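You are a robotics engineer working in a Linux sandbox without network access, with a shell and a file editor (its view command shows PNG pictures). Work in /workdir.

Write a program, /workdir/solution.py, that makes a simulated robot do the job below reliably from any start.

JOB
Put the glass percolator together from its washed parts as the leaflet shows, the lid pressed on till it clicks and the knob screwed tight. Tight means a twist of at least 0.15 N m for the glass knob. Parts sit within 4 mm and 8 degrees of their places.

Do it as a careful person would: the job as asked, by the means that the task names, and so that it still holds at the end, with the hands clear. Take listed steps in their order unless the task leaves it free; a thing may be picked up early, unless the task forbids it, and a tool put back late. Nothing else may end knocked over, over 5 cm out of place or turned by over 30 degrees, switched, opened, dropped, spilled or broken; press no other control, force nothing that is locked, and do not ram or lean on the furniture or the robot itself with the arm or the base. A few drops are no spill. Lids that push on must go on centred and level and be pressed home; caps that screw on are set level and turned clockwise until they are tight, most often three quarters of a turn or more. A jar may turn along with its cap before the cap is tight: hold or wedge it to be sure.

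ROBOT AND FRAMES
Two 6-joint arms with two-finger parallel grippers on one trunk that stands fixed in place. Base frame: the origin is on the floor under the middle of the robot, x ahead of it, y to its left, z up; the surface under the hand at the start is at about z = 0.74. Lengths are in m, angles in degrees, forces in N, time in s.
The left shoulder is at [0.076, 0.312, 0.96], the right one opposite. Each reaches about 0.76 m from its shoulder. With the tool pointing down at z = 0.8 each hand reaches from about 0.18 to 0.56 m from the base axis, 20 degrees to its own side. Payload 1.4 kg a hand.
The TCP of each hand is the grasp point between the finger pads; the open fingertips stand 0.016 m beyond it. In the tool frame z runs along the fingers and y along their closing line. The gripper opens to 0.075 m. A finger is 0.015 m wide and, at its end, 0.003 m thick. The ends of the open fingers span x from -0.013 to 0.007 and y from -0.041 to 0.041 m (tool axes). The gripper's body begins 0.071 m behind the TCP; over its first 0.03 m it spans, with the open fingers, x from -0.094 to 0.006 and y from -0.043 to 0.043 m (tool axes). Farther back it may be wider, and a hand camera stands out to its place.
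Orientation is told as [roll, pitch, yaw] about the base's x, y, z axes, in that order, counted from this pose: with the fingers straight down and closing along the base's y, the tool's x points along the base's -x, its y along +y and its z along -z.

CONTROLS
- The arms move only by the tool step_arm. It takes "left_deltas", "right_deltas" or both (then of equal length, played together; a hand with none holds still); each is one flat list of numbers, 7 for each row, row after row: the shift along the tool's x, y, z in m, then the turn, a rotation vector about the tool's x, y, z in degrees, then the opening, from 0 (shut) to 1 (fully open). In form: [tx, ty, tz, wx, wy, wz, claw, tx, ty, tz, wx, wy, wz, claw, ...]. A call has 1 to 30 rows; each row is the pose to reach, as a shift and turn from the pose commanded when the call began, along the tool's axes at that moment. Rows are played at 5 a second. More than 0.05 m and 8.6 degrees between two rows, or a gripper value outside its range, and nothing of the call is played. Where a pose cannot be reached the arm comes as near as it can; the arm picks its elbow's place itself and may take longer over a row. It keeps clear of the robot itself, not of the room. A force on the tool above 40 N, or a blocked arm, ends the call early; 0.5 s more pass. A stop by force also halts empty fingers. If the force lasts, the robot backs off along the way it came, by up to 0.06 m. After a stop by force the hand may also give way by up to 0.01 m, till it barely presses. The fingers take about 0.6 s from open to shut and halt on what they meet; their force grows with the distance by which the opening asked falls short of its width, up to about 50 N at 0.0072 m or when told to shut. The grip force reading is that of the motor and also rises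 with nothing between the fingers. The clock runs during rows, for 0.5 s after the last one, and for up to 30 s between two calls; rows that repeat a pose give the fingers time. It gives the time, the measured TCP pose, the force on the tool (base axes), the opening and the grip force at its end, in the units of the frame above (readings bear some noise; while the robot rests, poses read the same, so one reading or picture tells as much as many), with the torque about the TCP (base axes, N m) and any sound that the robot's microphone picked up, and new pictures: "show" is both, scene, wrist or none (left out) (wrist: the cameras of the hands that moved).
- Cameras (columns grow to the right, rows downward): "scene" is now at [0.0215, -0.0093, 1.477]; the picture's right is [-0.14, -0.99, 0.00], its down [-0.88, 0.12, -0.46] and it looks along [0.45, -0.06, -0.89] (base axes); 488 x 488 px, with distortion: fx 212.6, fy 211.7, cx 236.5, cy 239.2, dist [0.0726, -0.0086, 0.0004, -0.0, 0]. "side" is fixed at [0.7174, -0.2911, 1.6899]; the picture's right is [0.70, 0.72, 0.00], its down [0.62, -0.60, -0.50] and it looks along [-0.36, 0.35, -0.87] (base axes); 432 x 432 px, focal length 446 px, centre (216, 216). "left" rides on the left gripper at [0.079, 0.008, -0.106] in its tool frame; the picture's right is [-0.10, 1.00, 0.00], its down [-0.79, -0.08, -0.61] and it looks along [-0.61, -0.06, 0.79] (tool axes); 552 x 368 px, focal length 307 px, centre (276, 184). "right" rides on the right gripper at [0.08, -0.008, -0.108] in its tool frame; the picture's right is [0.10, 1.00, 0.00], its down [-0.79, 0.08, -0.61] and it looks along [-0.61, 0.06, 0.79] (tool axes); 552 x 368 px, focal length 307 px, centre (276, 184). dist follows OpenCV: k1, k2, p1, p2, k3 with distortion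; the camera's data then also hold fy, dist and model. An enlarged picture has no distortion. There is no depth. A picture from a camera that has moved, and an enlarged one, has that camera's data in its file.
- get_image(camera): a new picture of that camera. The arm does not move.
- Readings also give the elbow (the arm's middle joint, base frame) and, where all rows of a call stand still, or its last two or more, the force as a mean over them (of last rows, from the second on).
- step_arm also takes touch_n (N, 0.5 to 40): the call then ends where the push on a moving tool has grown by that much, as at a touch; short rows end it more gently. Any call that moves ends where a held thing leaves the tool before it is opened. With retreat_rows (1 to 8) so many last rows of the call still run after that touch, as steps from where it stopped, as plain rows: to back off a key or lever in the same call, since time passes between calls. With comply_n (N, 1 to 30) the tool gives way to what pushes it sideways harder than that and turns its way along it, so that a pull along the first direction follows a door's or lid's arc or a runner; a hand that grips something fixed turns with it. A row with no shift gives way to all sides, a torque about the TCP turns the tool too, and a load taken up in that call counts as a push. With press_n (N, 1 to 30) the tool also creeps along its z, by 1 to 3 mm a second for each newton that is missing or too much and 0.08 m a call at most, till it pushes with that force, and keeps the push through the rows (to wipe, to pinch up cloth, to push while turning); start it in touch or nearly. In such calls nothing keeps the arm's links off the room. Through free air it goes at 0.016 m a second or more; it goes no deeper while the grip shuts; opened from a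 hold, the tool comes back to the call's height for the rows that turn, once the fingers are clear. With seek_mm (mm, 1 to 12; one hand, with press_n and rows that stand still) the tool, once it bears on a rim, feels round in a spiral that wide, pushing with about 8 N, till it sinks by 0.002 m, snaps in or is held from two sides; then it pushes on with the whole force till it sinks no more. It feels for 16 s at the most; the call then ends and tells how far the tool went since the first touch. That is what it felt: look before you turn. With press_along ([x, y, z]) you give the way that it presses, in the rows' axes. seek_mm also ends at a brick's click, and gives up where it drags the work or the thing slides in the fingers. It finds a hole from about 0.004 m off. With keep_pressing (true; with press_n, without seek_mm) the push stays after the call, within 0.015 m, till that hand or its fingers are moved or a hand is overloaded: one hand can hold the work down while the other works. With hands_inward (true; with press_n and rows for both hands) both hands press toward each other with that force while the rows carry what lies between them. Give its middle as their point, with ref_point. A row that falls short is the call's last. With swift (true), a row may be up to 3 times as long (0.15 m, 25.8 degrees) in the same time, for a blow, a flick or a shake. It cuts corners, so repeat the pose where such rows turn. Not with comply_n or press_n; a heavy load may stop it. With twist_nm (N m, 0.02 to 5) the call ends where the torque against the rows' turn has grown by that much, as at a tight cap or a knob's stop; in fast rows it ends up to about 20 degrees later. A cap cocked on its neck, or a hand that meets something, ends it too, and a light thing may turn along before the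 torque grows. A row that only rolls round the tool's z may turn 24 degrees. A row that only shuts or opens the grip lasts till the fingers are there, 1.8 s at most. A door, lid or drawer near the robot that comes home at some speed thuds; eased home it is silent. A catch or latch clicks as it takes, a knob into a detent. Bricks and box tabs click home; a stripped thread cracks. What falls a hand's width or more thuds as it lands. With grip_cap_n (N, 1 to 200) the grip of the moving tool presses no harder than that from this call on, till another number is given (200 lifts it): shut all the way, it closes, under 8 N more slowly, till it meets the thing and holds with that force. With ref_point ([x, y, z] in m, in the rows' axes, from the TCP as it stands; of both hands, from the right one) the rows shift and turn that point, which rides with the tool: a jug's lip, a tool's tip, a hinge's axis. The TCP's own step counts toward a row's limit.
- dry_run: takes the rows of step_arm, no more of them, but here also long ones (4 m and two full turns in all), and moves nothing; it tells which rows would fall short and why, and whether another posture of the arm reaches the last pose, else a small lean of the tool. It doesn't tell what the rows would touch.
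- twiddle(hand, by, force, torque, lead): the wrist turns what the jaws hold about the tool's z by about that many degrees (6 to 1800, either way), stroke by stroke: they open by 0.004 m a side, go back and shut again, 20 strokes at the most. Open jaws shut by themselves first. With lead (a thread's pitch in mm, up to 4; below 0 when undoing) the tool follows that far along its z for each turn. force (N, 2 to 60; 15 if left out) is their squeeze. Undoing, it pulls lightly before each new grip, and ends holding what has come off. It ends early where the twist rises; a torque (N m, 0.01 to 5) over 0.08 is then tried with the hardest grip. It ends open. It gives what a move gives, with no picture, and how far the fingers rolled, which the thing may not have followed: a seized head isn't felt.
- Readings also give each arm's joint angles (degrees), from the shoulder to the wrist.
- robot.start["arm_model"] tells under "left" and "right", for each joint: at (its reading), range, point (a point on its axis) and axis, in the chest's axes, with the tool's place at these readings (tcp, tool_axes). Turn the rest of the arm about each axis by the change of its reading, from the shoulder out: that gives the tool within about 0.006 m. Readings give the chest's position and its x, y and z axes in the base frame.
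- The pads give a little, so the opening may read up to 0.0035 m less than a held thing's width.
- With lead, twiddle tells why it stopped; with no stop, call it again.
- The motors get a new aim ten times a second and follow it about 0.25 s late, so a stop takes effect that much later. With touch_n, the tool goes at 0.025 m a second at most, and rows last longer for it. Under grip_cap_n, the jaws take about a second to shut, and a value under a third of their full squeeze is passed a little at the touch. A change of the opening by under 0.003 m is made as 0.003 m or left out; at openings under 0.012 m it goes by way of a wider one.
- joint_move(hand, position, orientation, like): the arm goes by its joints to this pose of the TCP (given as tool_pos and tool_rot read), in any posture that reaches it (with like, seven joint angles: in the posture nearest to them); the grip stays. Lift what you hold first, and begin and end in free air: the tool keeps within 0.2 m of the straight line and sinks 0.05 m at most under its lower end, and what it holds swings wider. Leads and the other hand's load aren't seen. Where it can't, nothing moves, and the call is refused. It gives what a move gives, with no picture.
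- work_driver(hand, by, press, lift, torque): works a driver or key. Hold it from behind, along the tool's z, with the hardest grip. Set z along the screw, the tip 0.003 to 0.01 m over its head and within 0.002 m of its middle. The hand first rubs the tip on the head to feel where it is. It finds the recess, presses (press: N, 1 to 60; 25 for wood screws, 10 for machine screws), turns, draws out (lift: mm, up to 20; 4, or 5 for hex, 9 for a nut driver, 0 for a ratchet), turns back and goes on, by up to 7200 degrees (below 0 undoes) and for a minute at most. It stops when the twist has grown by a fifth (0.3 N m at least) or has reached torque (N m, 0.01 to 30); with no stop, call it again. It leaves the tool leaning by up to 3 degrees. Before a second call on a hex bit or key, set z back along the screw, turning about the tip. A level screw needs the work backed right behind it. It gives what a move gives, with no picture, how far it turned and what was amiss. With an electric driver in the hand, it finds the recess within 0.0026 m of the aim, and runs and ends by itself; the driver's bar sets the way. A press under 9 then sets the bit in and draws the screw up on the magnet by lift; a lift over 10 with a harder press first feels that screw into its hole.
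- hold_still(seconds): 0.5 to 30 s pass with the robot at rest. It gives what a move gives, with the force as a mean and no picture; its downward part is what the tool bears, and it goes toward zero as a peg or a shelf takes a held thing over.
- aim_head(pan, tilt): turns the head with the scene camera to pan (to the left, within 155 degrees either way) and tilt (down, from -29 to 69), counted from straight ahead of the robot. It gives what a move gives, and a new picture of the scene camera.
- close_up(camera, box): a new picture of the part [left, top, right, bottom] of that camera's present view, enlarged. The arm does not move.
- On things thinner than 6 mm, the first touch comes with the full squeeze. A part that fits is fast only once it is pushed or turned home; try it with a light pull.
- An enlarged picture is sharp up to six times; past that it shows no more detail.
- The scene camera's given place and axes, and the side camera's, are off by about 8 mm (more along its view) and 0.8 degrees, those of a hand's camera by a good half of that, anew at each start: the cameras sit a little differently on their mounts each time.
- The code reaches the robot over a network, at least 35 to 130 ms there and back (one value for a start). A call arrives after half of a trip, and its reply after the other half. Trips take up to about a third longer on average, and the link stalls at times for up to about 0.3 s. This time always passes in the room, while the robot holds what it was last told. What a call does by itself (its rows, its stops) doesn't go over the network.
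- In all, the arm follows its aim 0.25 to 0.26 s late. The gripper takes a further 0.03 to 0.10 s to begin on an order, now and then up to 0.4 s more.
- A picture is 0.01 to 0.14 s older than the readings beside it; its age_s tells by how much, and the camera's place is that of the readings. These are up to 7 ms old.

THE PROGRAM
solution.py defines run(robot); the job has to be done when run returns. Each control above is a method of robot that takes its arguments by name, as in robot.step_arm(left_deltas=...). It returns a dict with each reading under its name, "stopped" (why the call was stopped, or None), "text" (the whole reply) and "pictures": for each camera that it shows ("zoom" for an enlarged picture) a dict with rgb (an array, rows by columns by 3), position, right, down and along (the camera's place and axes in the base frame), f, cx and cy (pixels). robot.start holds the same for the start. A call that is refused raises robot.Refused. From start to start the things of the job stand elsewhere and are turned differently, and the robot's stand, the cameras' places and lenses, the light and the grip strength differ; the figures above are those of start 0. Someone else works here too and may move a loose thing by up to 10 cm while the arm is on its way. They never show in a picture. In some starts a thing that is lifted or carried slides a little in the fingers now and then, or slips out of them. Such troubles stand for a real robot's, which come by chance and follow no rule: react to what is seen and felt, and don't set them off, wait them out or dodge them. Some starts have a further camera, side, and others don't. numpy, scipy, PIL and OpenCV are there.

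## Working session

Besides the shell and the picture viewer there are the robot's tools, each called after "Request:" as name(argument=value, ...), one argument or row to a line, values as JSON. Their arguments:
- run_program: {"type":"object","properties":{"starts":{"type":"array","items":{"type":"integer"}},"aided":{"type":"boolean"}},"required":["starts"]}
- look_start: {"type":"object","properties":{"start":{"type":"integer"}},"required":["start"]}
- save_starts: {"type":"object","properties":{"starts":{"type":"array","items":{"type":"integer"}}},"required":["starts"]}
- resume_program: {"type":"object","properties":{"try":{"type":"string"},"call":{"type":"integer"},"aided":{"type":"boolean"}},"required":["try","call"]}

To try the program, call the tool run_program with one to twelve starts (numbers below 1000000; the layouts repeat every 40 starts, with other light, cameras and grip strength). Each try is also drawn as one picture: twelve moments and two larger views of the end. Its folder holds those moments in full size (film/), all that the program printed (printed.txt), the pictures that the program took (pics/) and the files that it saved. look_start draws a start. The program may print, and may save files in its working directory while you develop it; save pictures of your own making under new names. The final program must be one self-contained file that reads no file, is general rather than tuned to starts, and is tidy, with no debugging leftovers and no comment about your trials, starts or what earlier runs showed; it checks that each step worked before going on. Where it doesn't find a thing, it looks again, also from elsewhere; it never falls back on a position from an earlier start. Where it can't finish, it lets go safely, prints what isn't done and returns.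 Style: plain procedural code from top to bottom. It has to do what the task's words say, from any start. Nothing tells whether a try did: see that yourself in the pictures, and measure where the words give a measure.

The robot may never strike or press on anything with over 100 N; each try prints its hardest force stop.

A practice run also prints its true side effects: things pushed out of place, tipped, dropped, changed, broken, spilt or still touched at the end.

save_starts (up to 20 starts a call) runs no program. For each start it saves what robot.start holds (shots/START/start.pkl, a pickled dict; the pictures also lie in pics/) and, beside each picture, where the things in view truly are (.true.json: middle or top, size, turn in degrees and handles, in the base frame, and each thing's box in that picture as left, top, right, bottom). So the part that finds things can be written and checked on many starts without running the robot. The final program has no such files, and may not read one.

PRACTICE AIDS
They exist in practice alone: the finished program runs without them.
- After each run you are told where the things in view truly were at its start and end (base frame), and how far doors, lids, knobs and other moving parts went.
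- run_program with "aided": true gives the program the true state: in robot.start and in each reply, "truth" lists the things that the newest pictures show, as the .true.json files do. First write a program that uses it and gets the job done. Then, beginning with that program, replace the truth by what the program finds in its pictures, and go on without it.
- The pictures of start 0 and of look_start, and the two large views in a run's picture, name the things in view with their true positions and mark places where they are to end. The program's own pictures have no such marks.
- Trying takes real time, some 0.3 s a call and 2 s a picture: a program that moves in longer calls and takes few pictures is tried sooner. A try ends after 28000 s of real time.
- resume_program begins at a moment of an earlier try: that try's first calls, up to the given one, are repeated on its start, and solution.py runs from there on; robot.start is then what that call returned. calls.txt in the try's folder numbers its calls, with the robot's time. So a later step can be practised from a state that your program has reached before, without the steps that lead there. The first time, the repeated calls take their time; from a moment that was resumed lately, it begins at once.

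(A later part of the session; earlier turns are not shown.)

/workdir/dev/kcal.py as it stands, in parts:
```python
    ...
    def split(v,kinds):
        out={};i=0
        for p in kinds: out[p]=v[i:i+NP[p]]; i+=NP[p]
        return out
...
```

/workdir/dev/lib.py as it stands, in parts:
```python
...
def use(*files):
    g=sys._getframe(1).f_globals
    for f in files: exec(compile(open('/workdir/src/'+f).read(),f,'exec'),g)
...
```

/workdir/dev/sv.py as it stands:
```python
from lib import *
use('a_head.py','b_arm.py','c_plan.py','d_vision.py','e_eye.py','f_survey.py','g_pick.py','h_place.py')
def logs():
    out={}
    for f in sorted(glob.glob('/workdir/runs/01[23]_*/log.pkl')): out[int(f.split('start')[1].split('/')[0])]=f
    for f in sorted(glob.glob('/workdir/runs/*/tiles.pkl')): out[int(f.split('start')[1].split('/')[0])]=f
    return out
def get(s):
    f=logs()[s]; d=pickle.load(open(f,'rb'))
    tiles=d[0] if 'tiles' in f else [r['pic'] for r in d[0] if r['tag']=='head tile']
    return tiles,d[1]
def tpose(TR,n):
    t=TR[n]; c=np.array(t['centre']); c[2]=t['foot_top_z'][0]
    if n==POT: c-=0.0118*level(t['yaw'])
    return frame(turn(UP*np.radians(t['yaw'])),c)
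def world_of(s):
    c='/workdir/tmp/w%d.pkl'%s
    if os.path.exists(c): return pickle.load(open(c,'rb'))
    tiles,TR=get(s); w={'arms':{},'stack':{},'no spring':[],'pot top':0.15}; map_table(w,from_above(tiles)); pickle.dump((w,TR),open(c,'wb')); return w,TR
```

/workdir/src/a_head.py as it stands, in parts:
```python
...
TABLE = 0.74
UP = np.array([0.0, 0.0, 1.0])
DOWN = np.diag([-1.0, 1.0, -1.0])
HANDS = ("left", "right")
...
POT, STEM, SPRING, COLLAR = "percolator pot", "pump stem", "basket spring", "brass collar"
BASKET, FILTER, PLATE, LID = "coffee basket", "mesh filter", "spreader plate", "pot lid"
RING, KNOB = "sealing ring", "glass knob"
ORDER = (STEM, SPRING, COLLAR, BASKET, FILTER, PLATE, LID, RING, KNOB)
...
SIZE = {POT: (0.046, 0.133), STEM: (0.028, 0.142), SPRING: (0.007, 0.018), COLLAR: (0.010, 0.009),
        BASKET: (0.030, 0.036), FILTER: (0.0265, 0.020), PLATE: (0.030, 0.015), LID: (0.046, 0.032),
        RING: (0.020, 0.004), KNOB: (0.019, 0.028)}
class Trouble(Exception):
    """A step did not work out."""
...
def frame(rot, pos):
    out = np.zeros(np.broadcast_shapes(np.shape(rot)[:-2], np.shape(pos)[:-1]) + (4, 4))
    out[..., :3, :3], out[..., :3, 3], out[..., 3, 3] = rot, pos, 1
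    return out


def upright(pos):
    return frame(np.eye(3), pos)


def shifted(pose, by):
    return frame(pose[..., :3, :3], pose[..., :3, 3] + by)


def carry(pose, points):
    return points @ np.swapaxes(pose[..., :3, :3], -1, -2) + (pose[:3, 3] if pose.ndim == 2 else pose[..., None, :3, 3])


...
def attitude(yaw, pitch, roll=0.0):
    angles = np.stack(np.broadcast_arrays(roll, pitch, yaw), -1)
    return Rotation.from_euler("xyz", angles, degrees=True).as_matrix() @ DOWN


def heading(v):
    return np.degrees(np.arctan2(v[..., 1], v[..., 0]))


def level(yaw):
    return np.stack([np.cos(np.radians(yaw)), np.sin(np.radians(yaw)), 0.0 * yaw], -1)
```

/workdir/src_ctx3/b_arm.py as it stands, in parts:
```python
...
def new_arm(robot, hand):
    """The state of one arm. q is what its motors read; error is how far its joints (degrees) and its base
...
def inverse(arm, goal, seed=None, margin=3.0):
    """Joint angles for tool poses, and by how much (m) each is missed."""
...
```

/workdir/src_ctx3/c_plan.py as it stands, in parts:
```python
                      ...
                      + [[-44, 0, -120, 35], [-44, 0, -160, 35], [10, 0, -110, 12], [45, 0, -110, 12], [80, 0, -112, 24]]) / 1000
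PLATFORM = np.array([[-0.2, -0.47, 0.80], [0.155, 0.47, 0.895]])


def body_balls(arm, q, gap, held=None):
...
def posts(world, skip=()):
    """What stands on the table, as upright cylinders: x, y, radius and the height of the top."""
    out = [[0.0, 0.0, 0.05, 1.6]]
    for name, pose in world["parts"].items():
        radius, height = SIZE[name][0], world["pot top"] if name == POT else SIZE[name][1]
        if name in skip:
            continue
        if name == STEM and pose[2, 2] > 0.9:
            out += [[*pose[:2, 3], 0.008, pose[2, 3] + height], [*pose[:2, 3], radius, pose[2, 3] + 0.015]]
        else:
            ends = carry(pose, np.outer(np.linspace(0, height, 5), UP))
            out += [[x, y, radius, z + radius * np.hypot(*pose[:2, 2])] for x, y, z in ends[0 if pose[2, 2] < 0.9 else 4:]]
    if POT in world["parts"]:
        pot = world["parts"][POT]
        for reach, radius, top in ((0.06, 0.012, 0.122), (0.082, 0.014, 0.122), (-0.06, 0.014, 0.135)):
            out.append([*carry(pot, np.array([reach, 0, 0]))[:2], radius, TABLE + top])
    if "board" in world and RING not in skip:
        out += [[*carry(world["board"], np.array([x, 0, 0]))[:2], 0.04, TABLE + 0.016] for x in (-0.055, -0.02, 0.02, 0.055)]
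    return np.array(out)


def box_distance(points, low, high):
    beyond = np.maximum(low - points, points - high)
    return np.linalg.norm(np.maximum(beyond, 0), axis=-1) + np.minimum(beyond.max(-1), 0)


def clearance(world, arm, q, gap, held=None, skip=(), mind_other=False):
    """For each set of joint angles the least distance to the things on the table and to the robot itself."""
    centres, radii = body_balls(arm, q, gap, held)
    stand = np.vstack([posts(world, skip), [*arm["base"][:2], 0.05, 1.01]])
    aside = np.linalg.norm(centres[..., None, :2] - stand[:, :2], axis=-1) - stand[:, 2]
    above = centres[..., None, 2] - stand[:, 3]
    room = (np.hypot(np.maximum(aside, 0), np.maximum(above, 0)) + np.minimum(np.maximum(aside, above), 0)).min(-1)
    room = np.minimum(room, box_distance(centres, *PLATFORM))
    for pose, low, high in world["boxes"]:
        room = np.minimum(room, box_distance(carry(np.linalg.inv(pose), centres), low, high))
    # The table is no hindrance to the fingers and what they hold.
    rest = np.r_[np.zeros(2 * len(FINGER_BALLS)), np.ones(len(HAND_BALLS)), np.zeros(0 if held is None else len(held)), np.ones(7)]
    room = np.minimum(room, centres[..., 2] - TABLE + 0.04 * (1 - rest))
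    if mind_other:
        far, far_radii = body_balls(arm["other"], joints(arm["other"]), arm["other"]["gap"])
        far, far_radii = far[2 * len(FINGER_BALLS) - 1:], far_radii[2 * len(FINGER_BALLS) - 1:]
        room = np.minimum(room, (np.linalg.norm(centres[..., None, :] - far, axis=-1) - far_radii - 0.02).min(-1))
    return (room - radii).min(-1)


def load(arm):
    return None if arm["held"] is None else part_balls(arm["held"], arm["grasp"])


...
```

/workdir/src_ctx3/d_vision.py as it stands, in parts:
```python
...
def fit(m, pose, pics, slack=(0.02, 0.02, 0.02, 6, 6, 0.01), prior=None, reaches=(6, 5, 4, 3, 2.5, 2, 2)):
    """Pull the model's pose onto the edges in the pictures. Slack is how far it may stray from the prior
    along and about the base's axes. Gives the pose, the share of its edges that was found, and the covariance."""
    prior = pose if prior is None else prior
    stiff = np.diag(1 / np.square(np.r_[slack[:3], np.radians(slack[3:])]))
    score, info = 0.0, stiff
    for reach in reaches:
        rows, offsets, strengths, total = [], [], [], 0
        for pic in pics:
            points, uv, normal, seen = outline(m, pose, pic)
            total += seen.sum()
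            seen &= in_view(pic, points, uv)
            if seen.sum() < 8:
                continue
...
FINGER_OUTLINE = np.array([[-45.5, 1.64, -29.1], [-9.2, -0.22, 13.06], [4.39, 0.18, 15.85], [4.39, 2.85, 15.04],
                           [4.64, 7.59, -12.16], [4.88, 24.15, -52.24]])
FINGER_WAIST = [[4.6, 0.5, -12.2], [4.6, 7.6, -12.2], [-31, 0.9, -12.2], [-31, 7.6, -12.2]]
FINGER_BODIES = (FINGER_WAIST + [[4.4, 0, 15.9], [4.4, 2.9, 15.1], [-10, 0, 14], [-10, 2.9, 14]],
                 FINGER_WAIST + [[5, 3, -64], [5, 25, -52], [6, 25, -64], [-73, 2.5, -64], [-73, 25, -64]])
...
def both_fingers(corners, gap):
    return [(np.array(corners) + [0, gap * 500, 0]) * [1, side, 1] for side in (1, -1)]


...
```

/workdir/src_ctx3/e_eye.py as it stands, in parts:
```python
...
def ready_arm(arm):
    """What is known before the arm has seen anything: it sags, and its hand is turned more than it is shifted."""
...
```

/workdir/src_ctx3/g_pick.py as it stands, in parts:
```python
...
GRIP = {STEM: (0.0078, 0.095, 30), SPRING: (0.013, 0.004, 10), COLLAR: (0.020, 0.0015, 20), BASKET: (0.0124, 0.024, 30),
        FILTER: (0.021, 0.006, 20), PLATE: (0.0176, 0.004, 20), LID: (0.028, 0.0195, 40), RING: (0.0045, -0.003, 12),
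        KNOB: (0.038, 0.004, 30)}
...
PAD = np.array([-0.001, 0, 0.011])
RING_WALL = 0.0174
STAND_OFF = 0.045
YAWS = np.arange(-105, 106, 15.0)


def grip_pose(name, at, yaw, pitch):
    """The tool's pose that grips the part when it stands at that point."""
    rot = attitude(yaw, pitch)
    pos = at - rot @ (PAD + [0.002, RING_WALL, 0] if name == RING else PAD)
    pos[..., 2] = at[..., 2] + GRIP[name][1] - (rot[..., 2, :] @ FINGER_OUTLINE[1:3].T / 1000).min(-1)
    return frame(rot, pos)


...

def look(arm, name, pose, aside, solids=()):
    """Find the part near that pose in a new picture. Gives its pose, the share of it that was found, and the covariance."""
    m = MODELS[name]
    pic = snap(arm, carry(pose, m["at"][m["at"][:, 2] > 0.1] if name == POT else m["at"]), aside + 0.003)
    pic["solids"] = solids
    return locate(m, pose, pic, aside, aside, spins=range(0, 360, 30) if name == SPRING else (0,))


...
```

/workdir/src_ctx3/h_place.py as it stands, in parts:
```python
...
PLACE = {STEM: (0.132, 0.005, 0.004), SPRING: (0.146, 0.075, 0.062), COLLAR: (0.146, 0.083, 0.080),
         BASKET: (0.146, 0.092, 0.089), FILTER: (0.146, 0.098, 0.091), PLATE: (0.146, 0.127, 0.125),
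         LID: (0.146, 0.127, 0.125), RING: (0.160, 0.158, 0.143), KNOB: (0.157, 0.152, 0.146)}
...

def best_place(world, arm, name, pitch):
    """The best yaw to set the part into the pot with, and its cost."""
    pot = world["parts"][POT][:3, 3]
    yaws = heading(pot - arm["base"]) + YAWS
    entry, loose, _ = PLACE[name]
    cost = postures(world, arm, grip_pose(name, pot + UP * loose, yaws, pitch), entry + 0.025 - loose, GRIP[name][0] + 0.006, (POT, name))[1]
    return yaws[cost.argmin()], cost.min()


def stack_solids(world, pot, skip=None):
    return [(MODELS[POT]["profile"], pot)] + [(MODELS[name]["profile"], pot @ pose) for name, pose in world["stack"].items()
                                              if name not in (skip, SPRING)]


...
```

```bash
cd /workdir; python3 - <<'E'
p='/workdir/src/d_vision.py'; s=open(p).read()
s=s.replace('''    """Pull the model's pose onto the edges in the pictures. Slack is how far it may stray from the prior
    along and about the base's axes. Gives the pose, the share of its edges that was found, and the covariance."""
    prior = pose if prior is None else prior
    stiff = np.diag(1 / np.square(np.r_[slack[:3], np.radians(slack[3:])]))
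''','''    """Pull the model's pose onto the edges in the pictures. Slack is how far it may stray from the prior along the
    base's axes and about its own. Gives the pose, the share of its edges that was found, and the covariance."""
    prior = pose if prior is None else prior
    stiff = np.diag(1 / np.square(np.r_[slack[:3], np.radians(slack[3:])]))
    stiff[3:, 3:] = prior[:3, :3] @ stiff[3:, 3:] @ prior[:3, :3].T
''')
open(p,'w').write(s)

p='/workdir/src/c_plan.py'; s=open(p).read()
s=s.replace('''        radius, height = SIZE[name][0], world["pot top"] if name == POT else SIZE[name][1]
''','''        radius, height = SIZE[name][0], SIZE[name][1] + (name == POT) * (0.045 if LID in world["stack"] else 0.015)
''')
s=s.replace('''    if "board" in world and RING not in skip:
        out += [[*carry(world["board"], np.array([x, 0, 0]))[:2], 0.04, TABLE + 0.016] for x in (-0.055, -0.02, 0.02, 0.055)]
    return np.array(out)''','''    return np.array(out)''')
s=s.replace('''    room = np.minimum(room, centres[..., 2] - TABLE + 0.04 * (1 - rest))
''','''    room = np.minimum(room, centres[..., 2] - TABLE + 0.04 * (1 - rest))
    if world["board"] is not None:
        on_board = any(world["parts"][name][2, 3] > TABLE + 0.01 for name in skip if name in world["parts"])
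        above = box_distance(carry(np.linalg.inv(world["board"]), centres), *BOARD)
        room = np.minimum(room, above + 0.04 * (1 - rest) * on_board)
''')
s=s.replace('''PLATFORM = np.array([[-0.2, -0.47, 0.80], [0.155, 0.47, 0.895]])
''','''PLATFORM = np.array([[-0.2, -0.47, 0.80], [0.155, 0.47, 0.895]])
BOARD = np.array([[-0.085, -0.032, 0], [0.085, 0.032, 0.014]])
''')
open(p,'w').write(s)
E
cat > src/j_route.py <<'E'


# ---------------------------------------------------------------- which hand takes a part where

PLACE_PITCHES = np.array([-10.0, -16, -22, -28, -34, -40])
PITCHES = np.r_[-46, PLACE_PITCHES[::-1], 0, 10, 20, 28, 36]


def slant_cost(pitch):
    return np.abs(pitch + 22) / 14


def grip_costs(world, arm, name, at, pitches, yaws=None):
    """For a part at each of these points: the best yaw of the hand at each pitch, and its cost."""
    yaws = heading(at - arm["base"])[:, None] + YAWS if yaws is None else np.broadcast_to(yaws, (len(at), len(yaws)))
    goals = grip_pose(name, at[:, None, None], yaws[:, None], pitches[:, None])
    cost = postures(world, arm, goals, stand_off(name, at)[:, None, None], wide_gap(name), (name,))[1]
    if name == RING and at[0, 2] > TABLE + 0.015:
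        cost += 6 * np.cos(np.radians(yaws[:, None] - heading(world["board"][:3, 0]))) ** 4
    return np.take_along_axis(yaws, cost.argmin(2), 1), cost.min(2)


def free_spots(world, name):
    """Places on the table where the part has room."""
    stand, spots = posts(world, (name,)), world["spots"]
    room = (np.linalg.norm(spots[:, None, :2] - stand[:, :2], axis=2) - stand[:, 2]).min(1)
    if world["board"] is not None:
        room = np.minimum(room, box_distance(carry(np.linalg.inv(world["board"]), spots), *BOARD))
    for pose, low, high in world["boxes"]:
        room = np.minimum(room, box_distance(carry(np.linalg.inv(pose), spots), low, high) - 0.03)
    return spots[room > SIZE[name][0] + 0.03]


def route(world, name):
    """The next move for a part on the table: the arm, its yaw and pitch to take it with, and where it goes.
    That is None for the pot; else it is a point on the table, with the hand's yaw and pitch there."""
    pose, arms = world["parts"][name], world["arms"]
    standing, at = pose[2, 2] > 0.9, foot(name, pose)[None]
    yaws = None if standing else heading(pose[:3, 2]) + np.array([0, 180.0])
    takes = {hand: [x[0] for x in grip_costs(world, arm, name, at, PITCHES, yaws)] for hand, arm in arms.items()}
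    places = {hand: np.array([best_place(world, arm, name, pitch)[1] for pitch in PLACE_PITCHES]) + slant_cost(PLACE_PITCHES)
              for hand, arm in arms.items()}
    if min(cost.min() for cost in places.values()) == np.inf:
        raise Trouble("no hand reaches the pot")
    moves = []
    for hand in arms if standing else ():
        for pitch, onward in zip(PLACE_PITCHES, places[hand]):
            yaw, cost = (x[PITCHES == pitch][0] for x in takes[hand])
            moves.append((cost + onward, hand, yaw, pitch, None))
    spots = free_spots(world, name)
    if min([move[0] for move in moves], default=np.inf) > 3.5 and len(spots):
        moves += detours(world, name, spots, takes, places, standing)
    cost, hand, yaw, pitch, goal = min(moves, key=lambda x: x[0], default=(np.inf,) * 5)
    if cost == np.inf:
        raise Trouble("no hand can take the %s where it is" % name)
    note("route", name, cost=cost, left=hand == "left", yaw=yaw, pitch=pitch, goal=np.r_[goal[0], goal[1:]] if goal else 0)
    return arms[hand], yaw, pitch, goal


def detours(world, name, spots, takes, places, standing):
    """Moves that set the part down on the table where it is better placed for the next move, each with its cost."""
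    onward, moves = np.full(len(spots), np.inf), []
    handy = np.full(len(spots), np.inf)
    for hand, arm in world["arms"].items():
        best = np.argsort(places[hand])[:2] if places[hand].min() < np.inf else [2]
        cost = grip_costs(world, arm, name, spots, PLACE_PITCHES[best], None)[1]
        onward = np.minimum(onward, np.minimum(cost + places[hand][best], cost + 12).min(1))
    near = np.argsort(onward + 0.5 * np.linalg.norm(spots - world["parts"][name][:3, 3], axis=1))
    near = near[onward[near] < np.inf]
    for hand, arm in world["arms"].items():
        yaws, cost = takes[hand]
        pitches, cost = PITCHES, cost + slant_cost(PITCHES)
        if not standing:
            # Turned by a right angle, a lying part stands; it also rights itself when it is let go a little askew.
            slants = PITCHES - np.copysign(90, PITCHES)
            pitches = np.clip(slants, PITCHES[0], PITCHES[-1])
            for k in np.argsort(cost)[:1] if cost.min() < np.inf else ():
                there, extra = (x[:, 0] for x in grip_costs(world, arm, name, spots, PITCHES[[k]], None))
                extra += 20 * np.abs(np.hypot(*(spots - arm["base"])[:, :2].T) - 0.47)
                i = extra.argmin()
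                moves.append((cost[k] + extra[i] + 20, hand, yaws[k], PITCHES[k], (spots[i], there[i], PITCHES[k])))
            cost = np.where(np.abs(slants - pitches) < 15, takes[hand][1] + np.abs(slants - pitches) / 5, np.inf)
        for k in np.argsort(cost)[:2]:
            if cost[k] < np.inf and len(near):
                there, extra = (x[:, 0] for x in grip_costs(world, arm, name, spots[near], pitches[[k]], None))
                extra += onward[near] + 0.5 * np.linalg.norm(spots[near] - world["parts"][name][:3, 3], axis=1)
                i = extra.argmin()
                moves.append((cost[k] + extra[i] + 1, hand, yaws[k], PITCHES[k], (spots[near][i], there[i], pitches[k])))
    return moves
E
python3 - <<'E'
p='/workdir/src/g_pick.py'; s=open(p).read()
a=s.index('def grip_pose'); b=s.index('def look(')
s=s[:a]+'''def foot(name, pose):
    """The point that a grip of the part is reckoned from: the middle of its underside, if it stands."""
    if pose[2, 2] > 0.9:
        return pose[:3, 3]
    return carry(pose, UP * SIZE[name][1] / 2) - UP * (SIZE[name][0] + GRIP[name][1] - 0.0015)


def grip_pose(name, at, yaw, pitch):
    """The tool's pose that grips the part when it stands at that point."""
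    rot = attitude(yaw, pitch)
    pos = at - rot @ (PAD + [0.002, RING_WALL, 0] if name == RING else PAD)
    tips = at[..., 2] + (GRIP[name][1] if name != RING else np.where(at[..., 2] > TABLE + 0.016, -0.003, -0.0005))
    pos[..., 2] = tips - (rot[..., 2, :] @ FINGER_OUTLINE[1:3].T / 1000).min(-1)
    return frame(rot, pos)


def wide_gap(name):
    return GRIP[name][0] + (0.014 if name in (BASKET, RING) else 0.02)


def stand_off(name, at):
    """From where the hand comes to a part: from above, and from the front where the part is close to the robot."""
    return UP * (0.06 if name == STEM else 0.045) + level(0) * np.clip(0.26 - at[..., :1], 0, 0.04)


def postures(world, arm, goals, away, gap, skip):
    """Joint angles for these tool poses, and a cost for each: it has to be reached, also so far away, with room round it."""
    shape, cost = goals.shape[:-2], np.full(goals.shape[:-2], np.inf)
    q, high = np.zeros(shape + (6,)), np.zeros(shape + (6,))
    ok = np.hypot(*np.moveaxis(carry(goals, np.array([[-0.044, 0, -0.17]]))[..., 0, :2] - arm["base"][:2], -1, 0)) < 0.6
    for poses, out in ((goals, q), (shifted(goals, away), high)):
        if ok.any():
            out[ok], miss = inverse(arm, poses[ok], None if out is q else q[ok])
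            ok[ok] = miss < 0.001
    if ok.any():
        room = np.minimum(clearance(world, arm, q[ok], gap, None, skip), clearance(world, arm, high[ok], gap, None, skip))
        bent = np.maximum(40 - np.minimum(q[ok][:, 2], high[ok][:, 2]), 0)
        cost[ok] = np.where(room > -0.004, np.abs(q[ok][:, 5]) / 100 + bent / 30 + (np.maximum(0.02 - room, 0) / 0.008) ** 2, np.inf)
    return q, cost


'''+s[b:]
s=s.replace('STAND_OFF = 0.045\n','')
open(p,'w').write(s)
p='/workdir/src/h_place.py'; s=open(p).read()
a=s.index('def best_place'); b=s.index('def stack_solids')
s=s[:a]+'''def release_height(name, pitch):
    """How low the part can be brought before it is let go, without the fingers meeting the pot's rim."""
    loose = PLACE[name][1]
    if name in (LID, RING, KNOB):
        return loose
    corners = both_fingers(np.array([FINGER_BODIES[0][4:], FINGER_WAIST, FINGER_BODIES[1][4:5] + FINGER_BODIES[1][6:]]), GRIP[name][0] + 0.008)[0]
    edges = np.vstack([np.linspace(corners[0, 1], corners[1, 1]), np.linspace(corners[1, 1], corners[2, 1]),
                       np.linspace(corners[0, 3], corners[1, 3]), np.linspace(corners[1, 3], corners[2, 3])])
    points = carry(grip_pose(name, np.array([0, 0, loose]), 0, pitch), edges / 1000)
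    return loose + max(0, 0.134 - points[np.hypot(*points[:, :2].T) > 0.04, 2].min())


def best_place(world, arm, name, pitch):
    """The best yaw to set the part into the pot with, and its cost."""
    pot = world["parts"][POT][:3, 3]
    yaws = heading(pot - arm["base"]) + YAWS
    entry, loose = PLACE[name][0], release_height(name, pitch)
    goals = grip_pose(name, pot + UP * loose, yaws, pitch)
    cost = postures(world, arm, goals, UP * (entry + 0.025 - loose), GRIP[name][0] + 0.006, (POT, name))[1]
    return yaws[cost.argmin()], cost.min()


'''+s[b:]
open(p,'w').write(s)
E
cat > dev/rt.py <<'E'
from sv import *
use('j_route.py')
import sv
def note(*a,**k): global LAST; LAST=k
class R: pass
def make(s):
    r=R(); r.start=pickle.load(open('/workdir/shots/%d/start.pkl'%s,'rb')); T={}
    for f in glob.glob('/workdir/shots/%d/pics/*.true.json'%s):
        for t in json.load(open(f))['things']: T[t['name']]=t
    arms={h:new_arm(r,h) for h in HANDS}
    for h,o in zip(HANDS,HANDS[::-1]): arms[h]['other']=arms[o]; ready_arm(arms[h])
    if s in logs(): w=world_of(s)[0]
    else: w={'stack':{},'boxes':[],'spots':np.array([[x, y, TABLE] for x in np.arange(0.3, 0.55, 0.03) for y in np.arange(-0.48, 0.5, 0.03)])}
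    w['arms']=arms; w['parts']={n:tpose(T,n) for n in SIZE}; w['board']=tpose(T,'draining board')
    if T[SPRING]['tilt']>45: w['parts'][SPRING]=lying(SPRING,np.r_[T[SPRING]['centre'][:2],TABLE],{22:35,26:135}[s])
    return w
if __name__=='__main__':
  if len(sys.argv)==1: print({n:[round(release_height(n,p),3) for p in PLACE_PITCHES] for n in ORDER[:6]})
  for s in (list(map(int,sys.argv[1:])) or range(28)):
    w=make(s); out=[]; t=time.time()
    for n in ORDER:
        o=n.split()[1][:3]+':'
        for k in range(4):
            try: arm,yaw,pitch,goal=route(w,n)
            except Trouble as e: o+='FAIL'; break
            o+='%s%d(%.0f)'%(arm['hand'][0],pitch,LAST['cost'])
            if goal is None: break
            o+='>'
            w['parts'][n]=upright(goal[0]) if w['parts'][n][2,2]>0.9 or goal[2]!=pitch else lying(n,goal[0],goal[1])
        del w['parts'][n]; w['stack'][n]=np.eye(4); out.append(o)
    print('%2d'%s,'%.0fs'%(time.time()-t),' '.join(out),flush=True)
E
cat >> src/g_pick.py <<'E'
E
python3 - <<'E'
p='/workdir/src/g_pick.py'; s=open(p).read()
s=s.replace('''def foot(name, pose):''','''def lying(name, at, yaw):
    """The pose of a part that lies on its side with its middle over that point."""
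    radius, height = SIZE[name]
    return frame(np.c_[-UP, level(yaw + 90), level(yaw)], at + UP * (radius - 0.0005) - level(yaw) * height / 2)


def foot(name, pose):''')
open(p,'w').write(s)
E
python3 dev/rt.py
```

```text
{'pump stem': [0.005, 0.005, 0.005, 0.005, 0.005, 0.005], 'basket spring': [np.float64(0.082), 0.075, 0.075, np.float64(0.081), np.float64(0.088), np.float64(0.094)], 'brass collar': [np.float64(0.088), 0.083, 0.083, np.float64(0.088), np.float64(0.094), np.float64(0.099)], 'coffee basket': [0.092, 0.092, 0.092, 0.092, 0.092, 0.092], 'mesh filter': [0.098, 0.098, 0.098, 0.098, 0.098, 0.098], 'spreader plate': [0.127, 0.127, 0.127, 0.127, 0.127, 0.127]}Traceback (most recent call last):
  File "/workdir/dev/rt.py", line 24, in <module>
    try: arm,yaw,pitch,goal=route(w,n)
                            ~~~~~^^^^^
  File "j_route.py", line 40, in route
  File "j_route.py", line 16, in grip_costs
    return w
    
  File "g_pick.py", line 30, in grip_pose
  File "a_head.py", line 78, in attitude
  File "scipy/spatial/transform/_rotation.pyx", line 1428, in scipy.spatial.transform._rotation.Rotation.from_euler
  File "scipy/spatial/transform/_rotation.pyx", line 541, in scipy.spatial.transform._rotation._format_angles
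ValueError: Expected `angles` to be at most 2-dimensional with width equal to number of axes specified, got (1, 12, 15, 3) for shape
```

```bash
cd /workdir; python3 - <<'E'
p='/workdir/src/a_head.py'; s=open(p).read()
s=s.replace('''    return Rotation.from_euler("xyz", angles, degrees=True).as_matrix() @ DOWN''','''    return Rotation.from_euler("xyz", angles.reshape(-1, 3), degrees=True).as_matrix().reshape(angles.shape + (3,)) @ DOWN''')
open(p,'w').write(s)
E
(python3 dev/rt.py $(seq 0 13) > tmp/r1.txt 2>&1 &  OMP_NUM_THREADS=1 python3 dev/rt.py $(seq 14 27) > tmp/r2.txt 2>&1; wait); cat tmp/r1.txt tmp/r2.txt
```

```text
 0 5s ste:l-22(0) spr:r-28(1) col:l36(10)>l-22(0) bas:r-22(0) fil:r-22(0) pla:l-22(0) lid:r-22(0) rin:l-22(0) kno:r-22(1)
 1 6s ste:l-22(0) spr:l-22(6) col:r-28(0) bas:r-22(0) fil:r-22(0) pla:l-22(0) lid:r-22(0) rin:l-22(0) kno:r-22(0)
 2 4s ste:l-28(1) spr:l-28(1) col:l-22(0) bas:r-22(0) fil:r-22(0) pla:r-46(4)>r-22(0) lid:r-22(0) rin:l-22(1) kno:r-22(0)
 3 2s ste:l-22(0) spr:l-22(0) col:l-22(0) bas:r-22(0) fil:l-22(0) pla:r-22(0) lid:r-22(0) rin:l-22(0) kno:r-22(0)
 4 2s ste:l-34(1) spr:l-28(0) col:l-28(0) bas:r-22(0) fil:r-22(0) pla:l-28(0) lid:r-22(0) rin:r-22(0) kno:r-22(0)
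 5 2s ste:l-34(1) spr:l-28(1) col:l-28(0) bas:r-34(1) fil:r-22(0) pla:r-22(0) lid:r-22(0) rin:l-28(0) kno:r-22(0)
 6 5s ste:l-34(1) spr:l-34(1) col:r-22(1) bas:r-22(0) fil:r-34(1) pla:l-28(0) lid:r-22(0) rin:l-22(1) kno:r20(5)>r-22(0)
 7 3s ste:r-22(0) spr:l-22(1) col:l-22(0) bas:l-22(0) fil:r-22(0) pla:l-22(0) lid:r-22(0) rin:r-22(0) kno:r-22(0)
 8 2s ste:r-22(0) spr:r-40(2) col:l-40(2) bas:r-22(0) fil:r-22(1) pla:l-40(1) lid:r-34(2) rin:r-22(0) kno:r-22(0)
 9 3s ste:l-22(0) spr:l-28(1) col:l-22(0) bas:r-28(1) fil:r-22(0) pla:l-22(0) lid:r-22(0) rin:l-16(1) kno:r-22(0)
10 6s ste:r-40(2) spr:l-28(1) col:l-22(0) bas:l-22(0) fil:l-40(2) pla:l-22(0) lid:l-22(0) rin:l0(3)>l-22(0) kno:l-46(4)>l-22(0)
11 2s ste:l-28(1) spr:l-22(1) col:l-22(0) bas:r-28(1) fil:r-28(1) pla:l-22(0) lid:l-22(0) rin:l-22(0) kno:r-28(0)
12 4s ste:r-22(0) spr:r-22(0) col:l-22(2)>r-22(0) bas:r-22(0) fil:r-22(0) pla:r-22(0) lid:r-22(0) rin:r-22(0) kno:r-22(0)
13 3s ste:l-34(1) spr:r-22(1) col:r-34(1) bas:r-22(0) fil:r-22(0) pla:l-28(0) lid:r-22(0) rin:l-28(0) kno:r-22(0)
14 3s ste:l-22(0) spr:l-22(0) col:l-22(0) bas:r-22(0) fil:r-22(0) pla:l-22(0) lid:l-22(0) rin:l-22(0) kno:r-22(1)
15 6s ste:r-22(0) spr:l-28(1) col:r-22(7) bas:r-22(0) fil:r-22(0) pla:r-22(0) lid:r-22(1) rin:r-22(0) kno:r-22(0)
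16 3s ste:r-22(0) spr:l-28(2) col:r-28(1) bas:r-22(0) fil:r-22(0) pla:l-28(0) lid:r-22(0) rin:r-22(0) kno:r-22(1)
17 5s ste:l-22(0) spr:l-22(2) col:l-22(0) bas:r-22(0) fil:l-22(0) pla:r-28(2) lid:r-22(0) rin:l-22(0) kno:r28(5)>l-22(0)
18 2s ste:l-22(0) spr:l-22(1) col:l-22(0) bas:r-22(0) fil:r-22(1) pla:l-22(0) lid:r-22(0) rin:l-22(0) kno:r-22(0)
19 3s ste:l-28(0) spr:l-28(1) col:l-28(1) bas:r-22(0) fil:r-22(0) pla:l-22(0) lid:r-22(0) rin:l-22(0) kno:r-22(0)
20 3s ste:r-28(1) spr:l-28(1) col:FAIL bas:r-22(0) fil:r-22(0) pla:l-28(0) lid:r-22(0) rin:l-28(1) kno:r-22(0)
21 5s ste:l-34(1) spr:l-22(6) col:l-34(3) bas:r-22(0) fil:r-22(0) pla:r-22(0) lid:l-22(0) rin:l-22(0) kno:r-22(0)
22 13s ste:r-22(0) spr:l-46(8)>l-28(1) col:l-22(0) bas:r-22(0) fil:r-22(0) pla:l-22(0) lid:r10(4)>r-22(0) rin:r-40(6) kno:r-22(0)
23 7s ste:r-34(1) spr:l-22(2)>r-28(0) col:r-22(0) bas:r-22(0) fil:FAIL pla:r-22(0) lid:r-22(0) rin:l-22(1)>r-22(0) kno:r-22(0)
24 2s ste:r-22(1) spr:r-28(1) col:l-34(1) bas:r-22(0) fil:r-22(0) pla:r-22(0) lid:r-22(0) rin:r-22(0) kno:r-22(0)
25 6s ste:l-28(0) spr:l-28(1) col:l-22(1) bas:l-22(0) fil:r-22(1)>l-22(0) pla:l-22(1) lid:l-22(0) rin:l-22(0) kno:r-22(1)>l-22(0)
26 9s ste:r-34(1) spr:l-46(7)>r-28(0) col:l-22(1)>r-22(0) bas:r-22(0) fil:r-22(1) pla:l-22(1)>r-22(0) lid:r-22(0) rin:r-22(0) kno:r-22(0)
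27 2s ste:l-40(1) spr:r-22(0) col:r-34(1) bas:r-22(0) fil:r-22(0) pla:l-28(1) lid:r-22(0) rin:l-34(1) kno:r-22(1)
```

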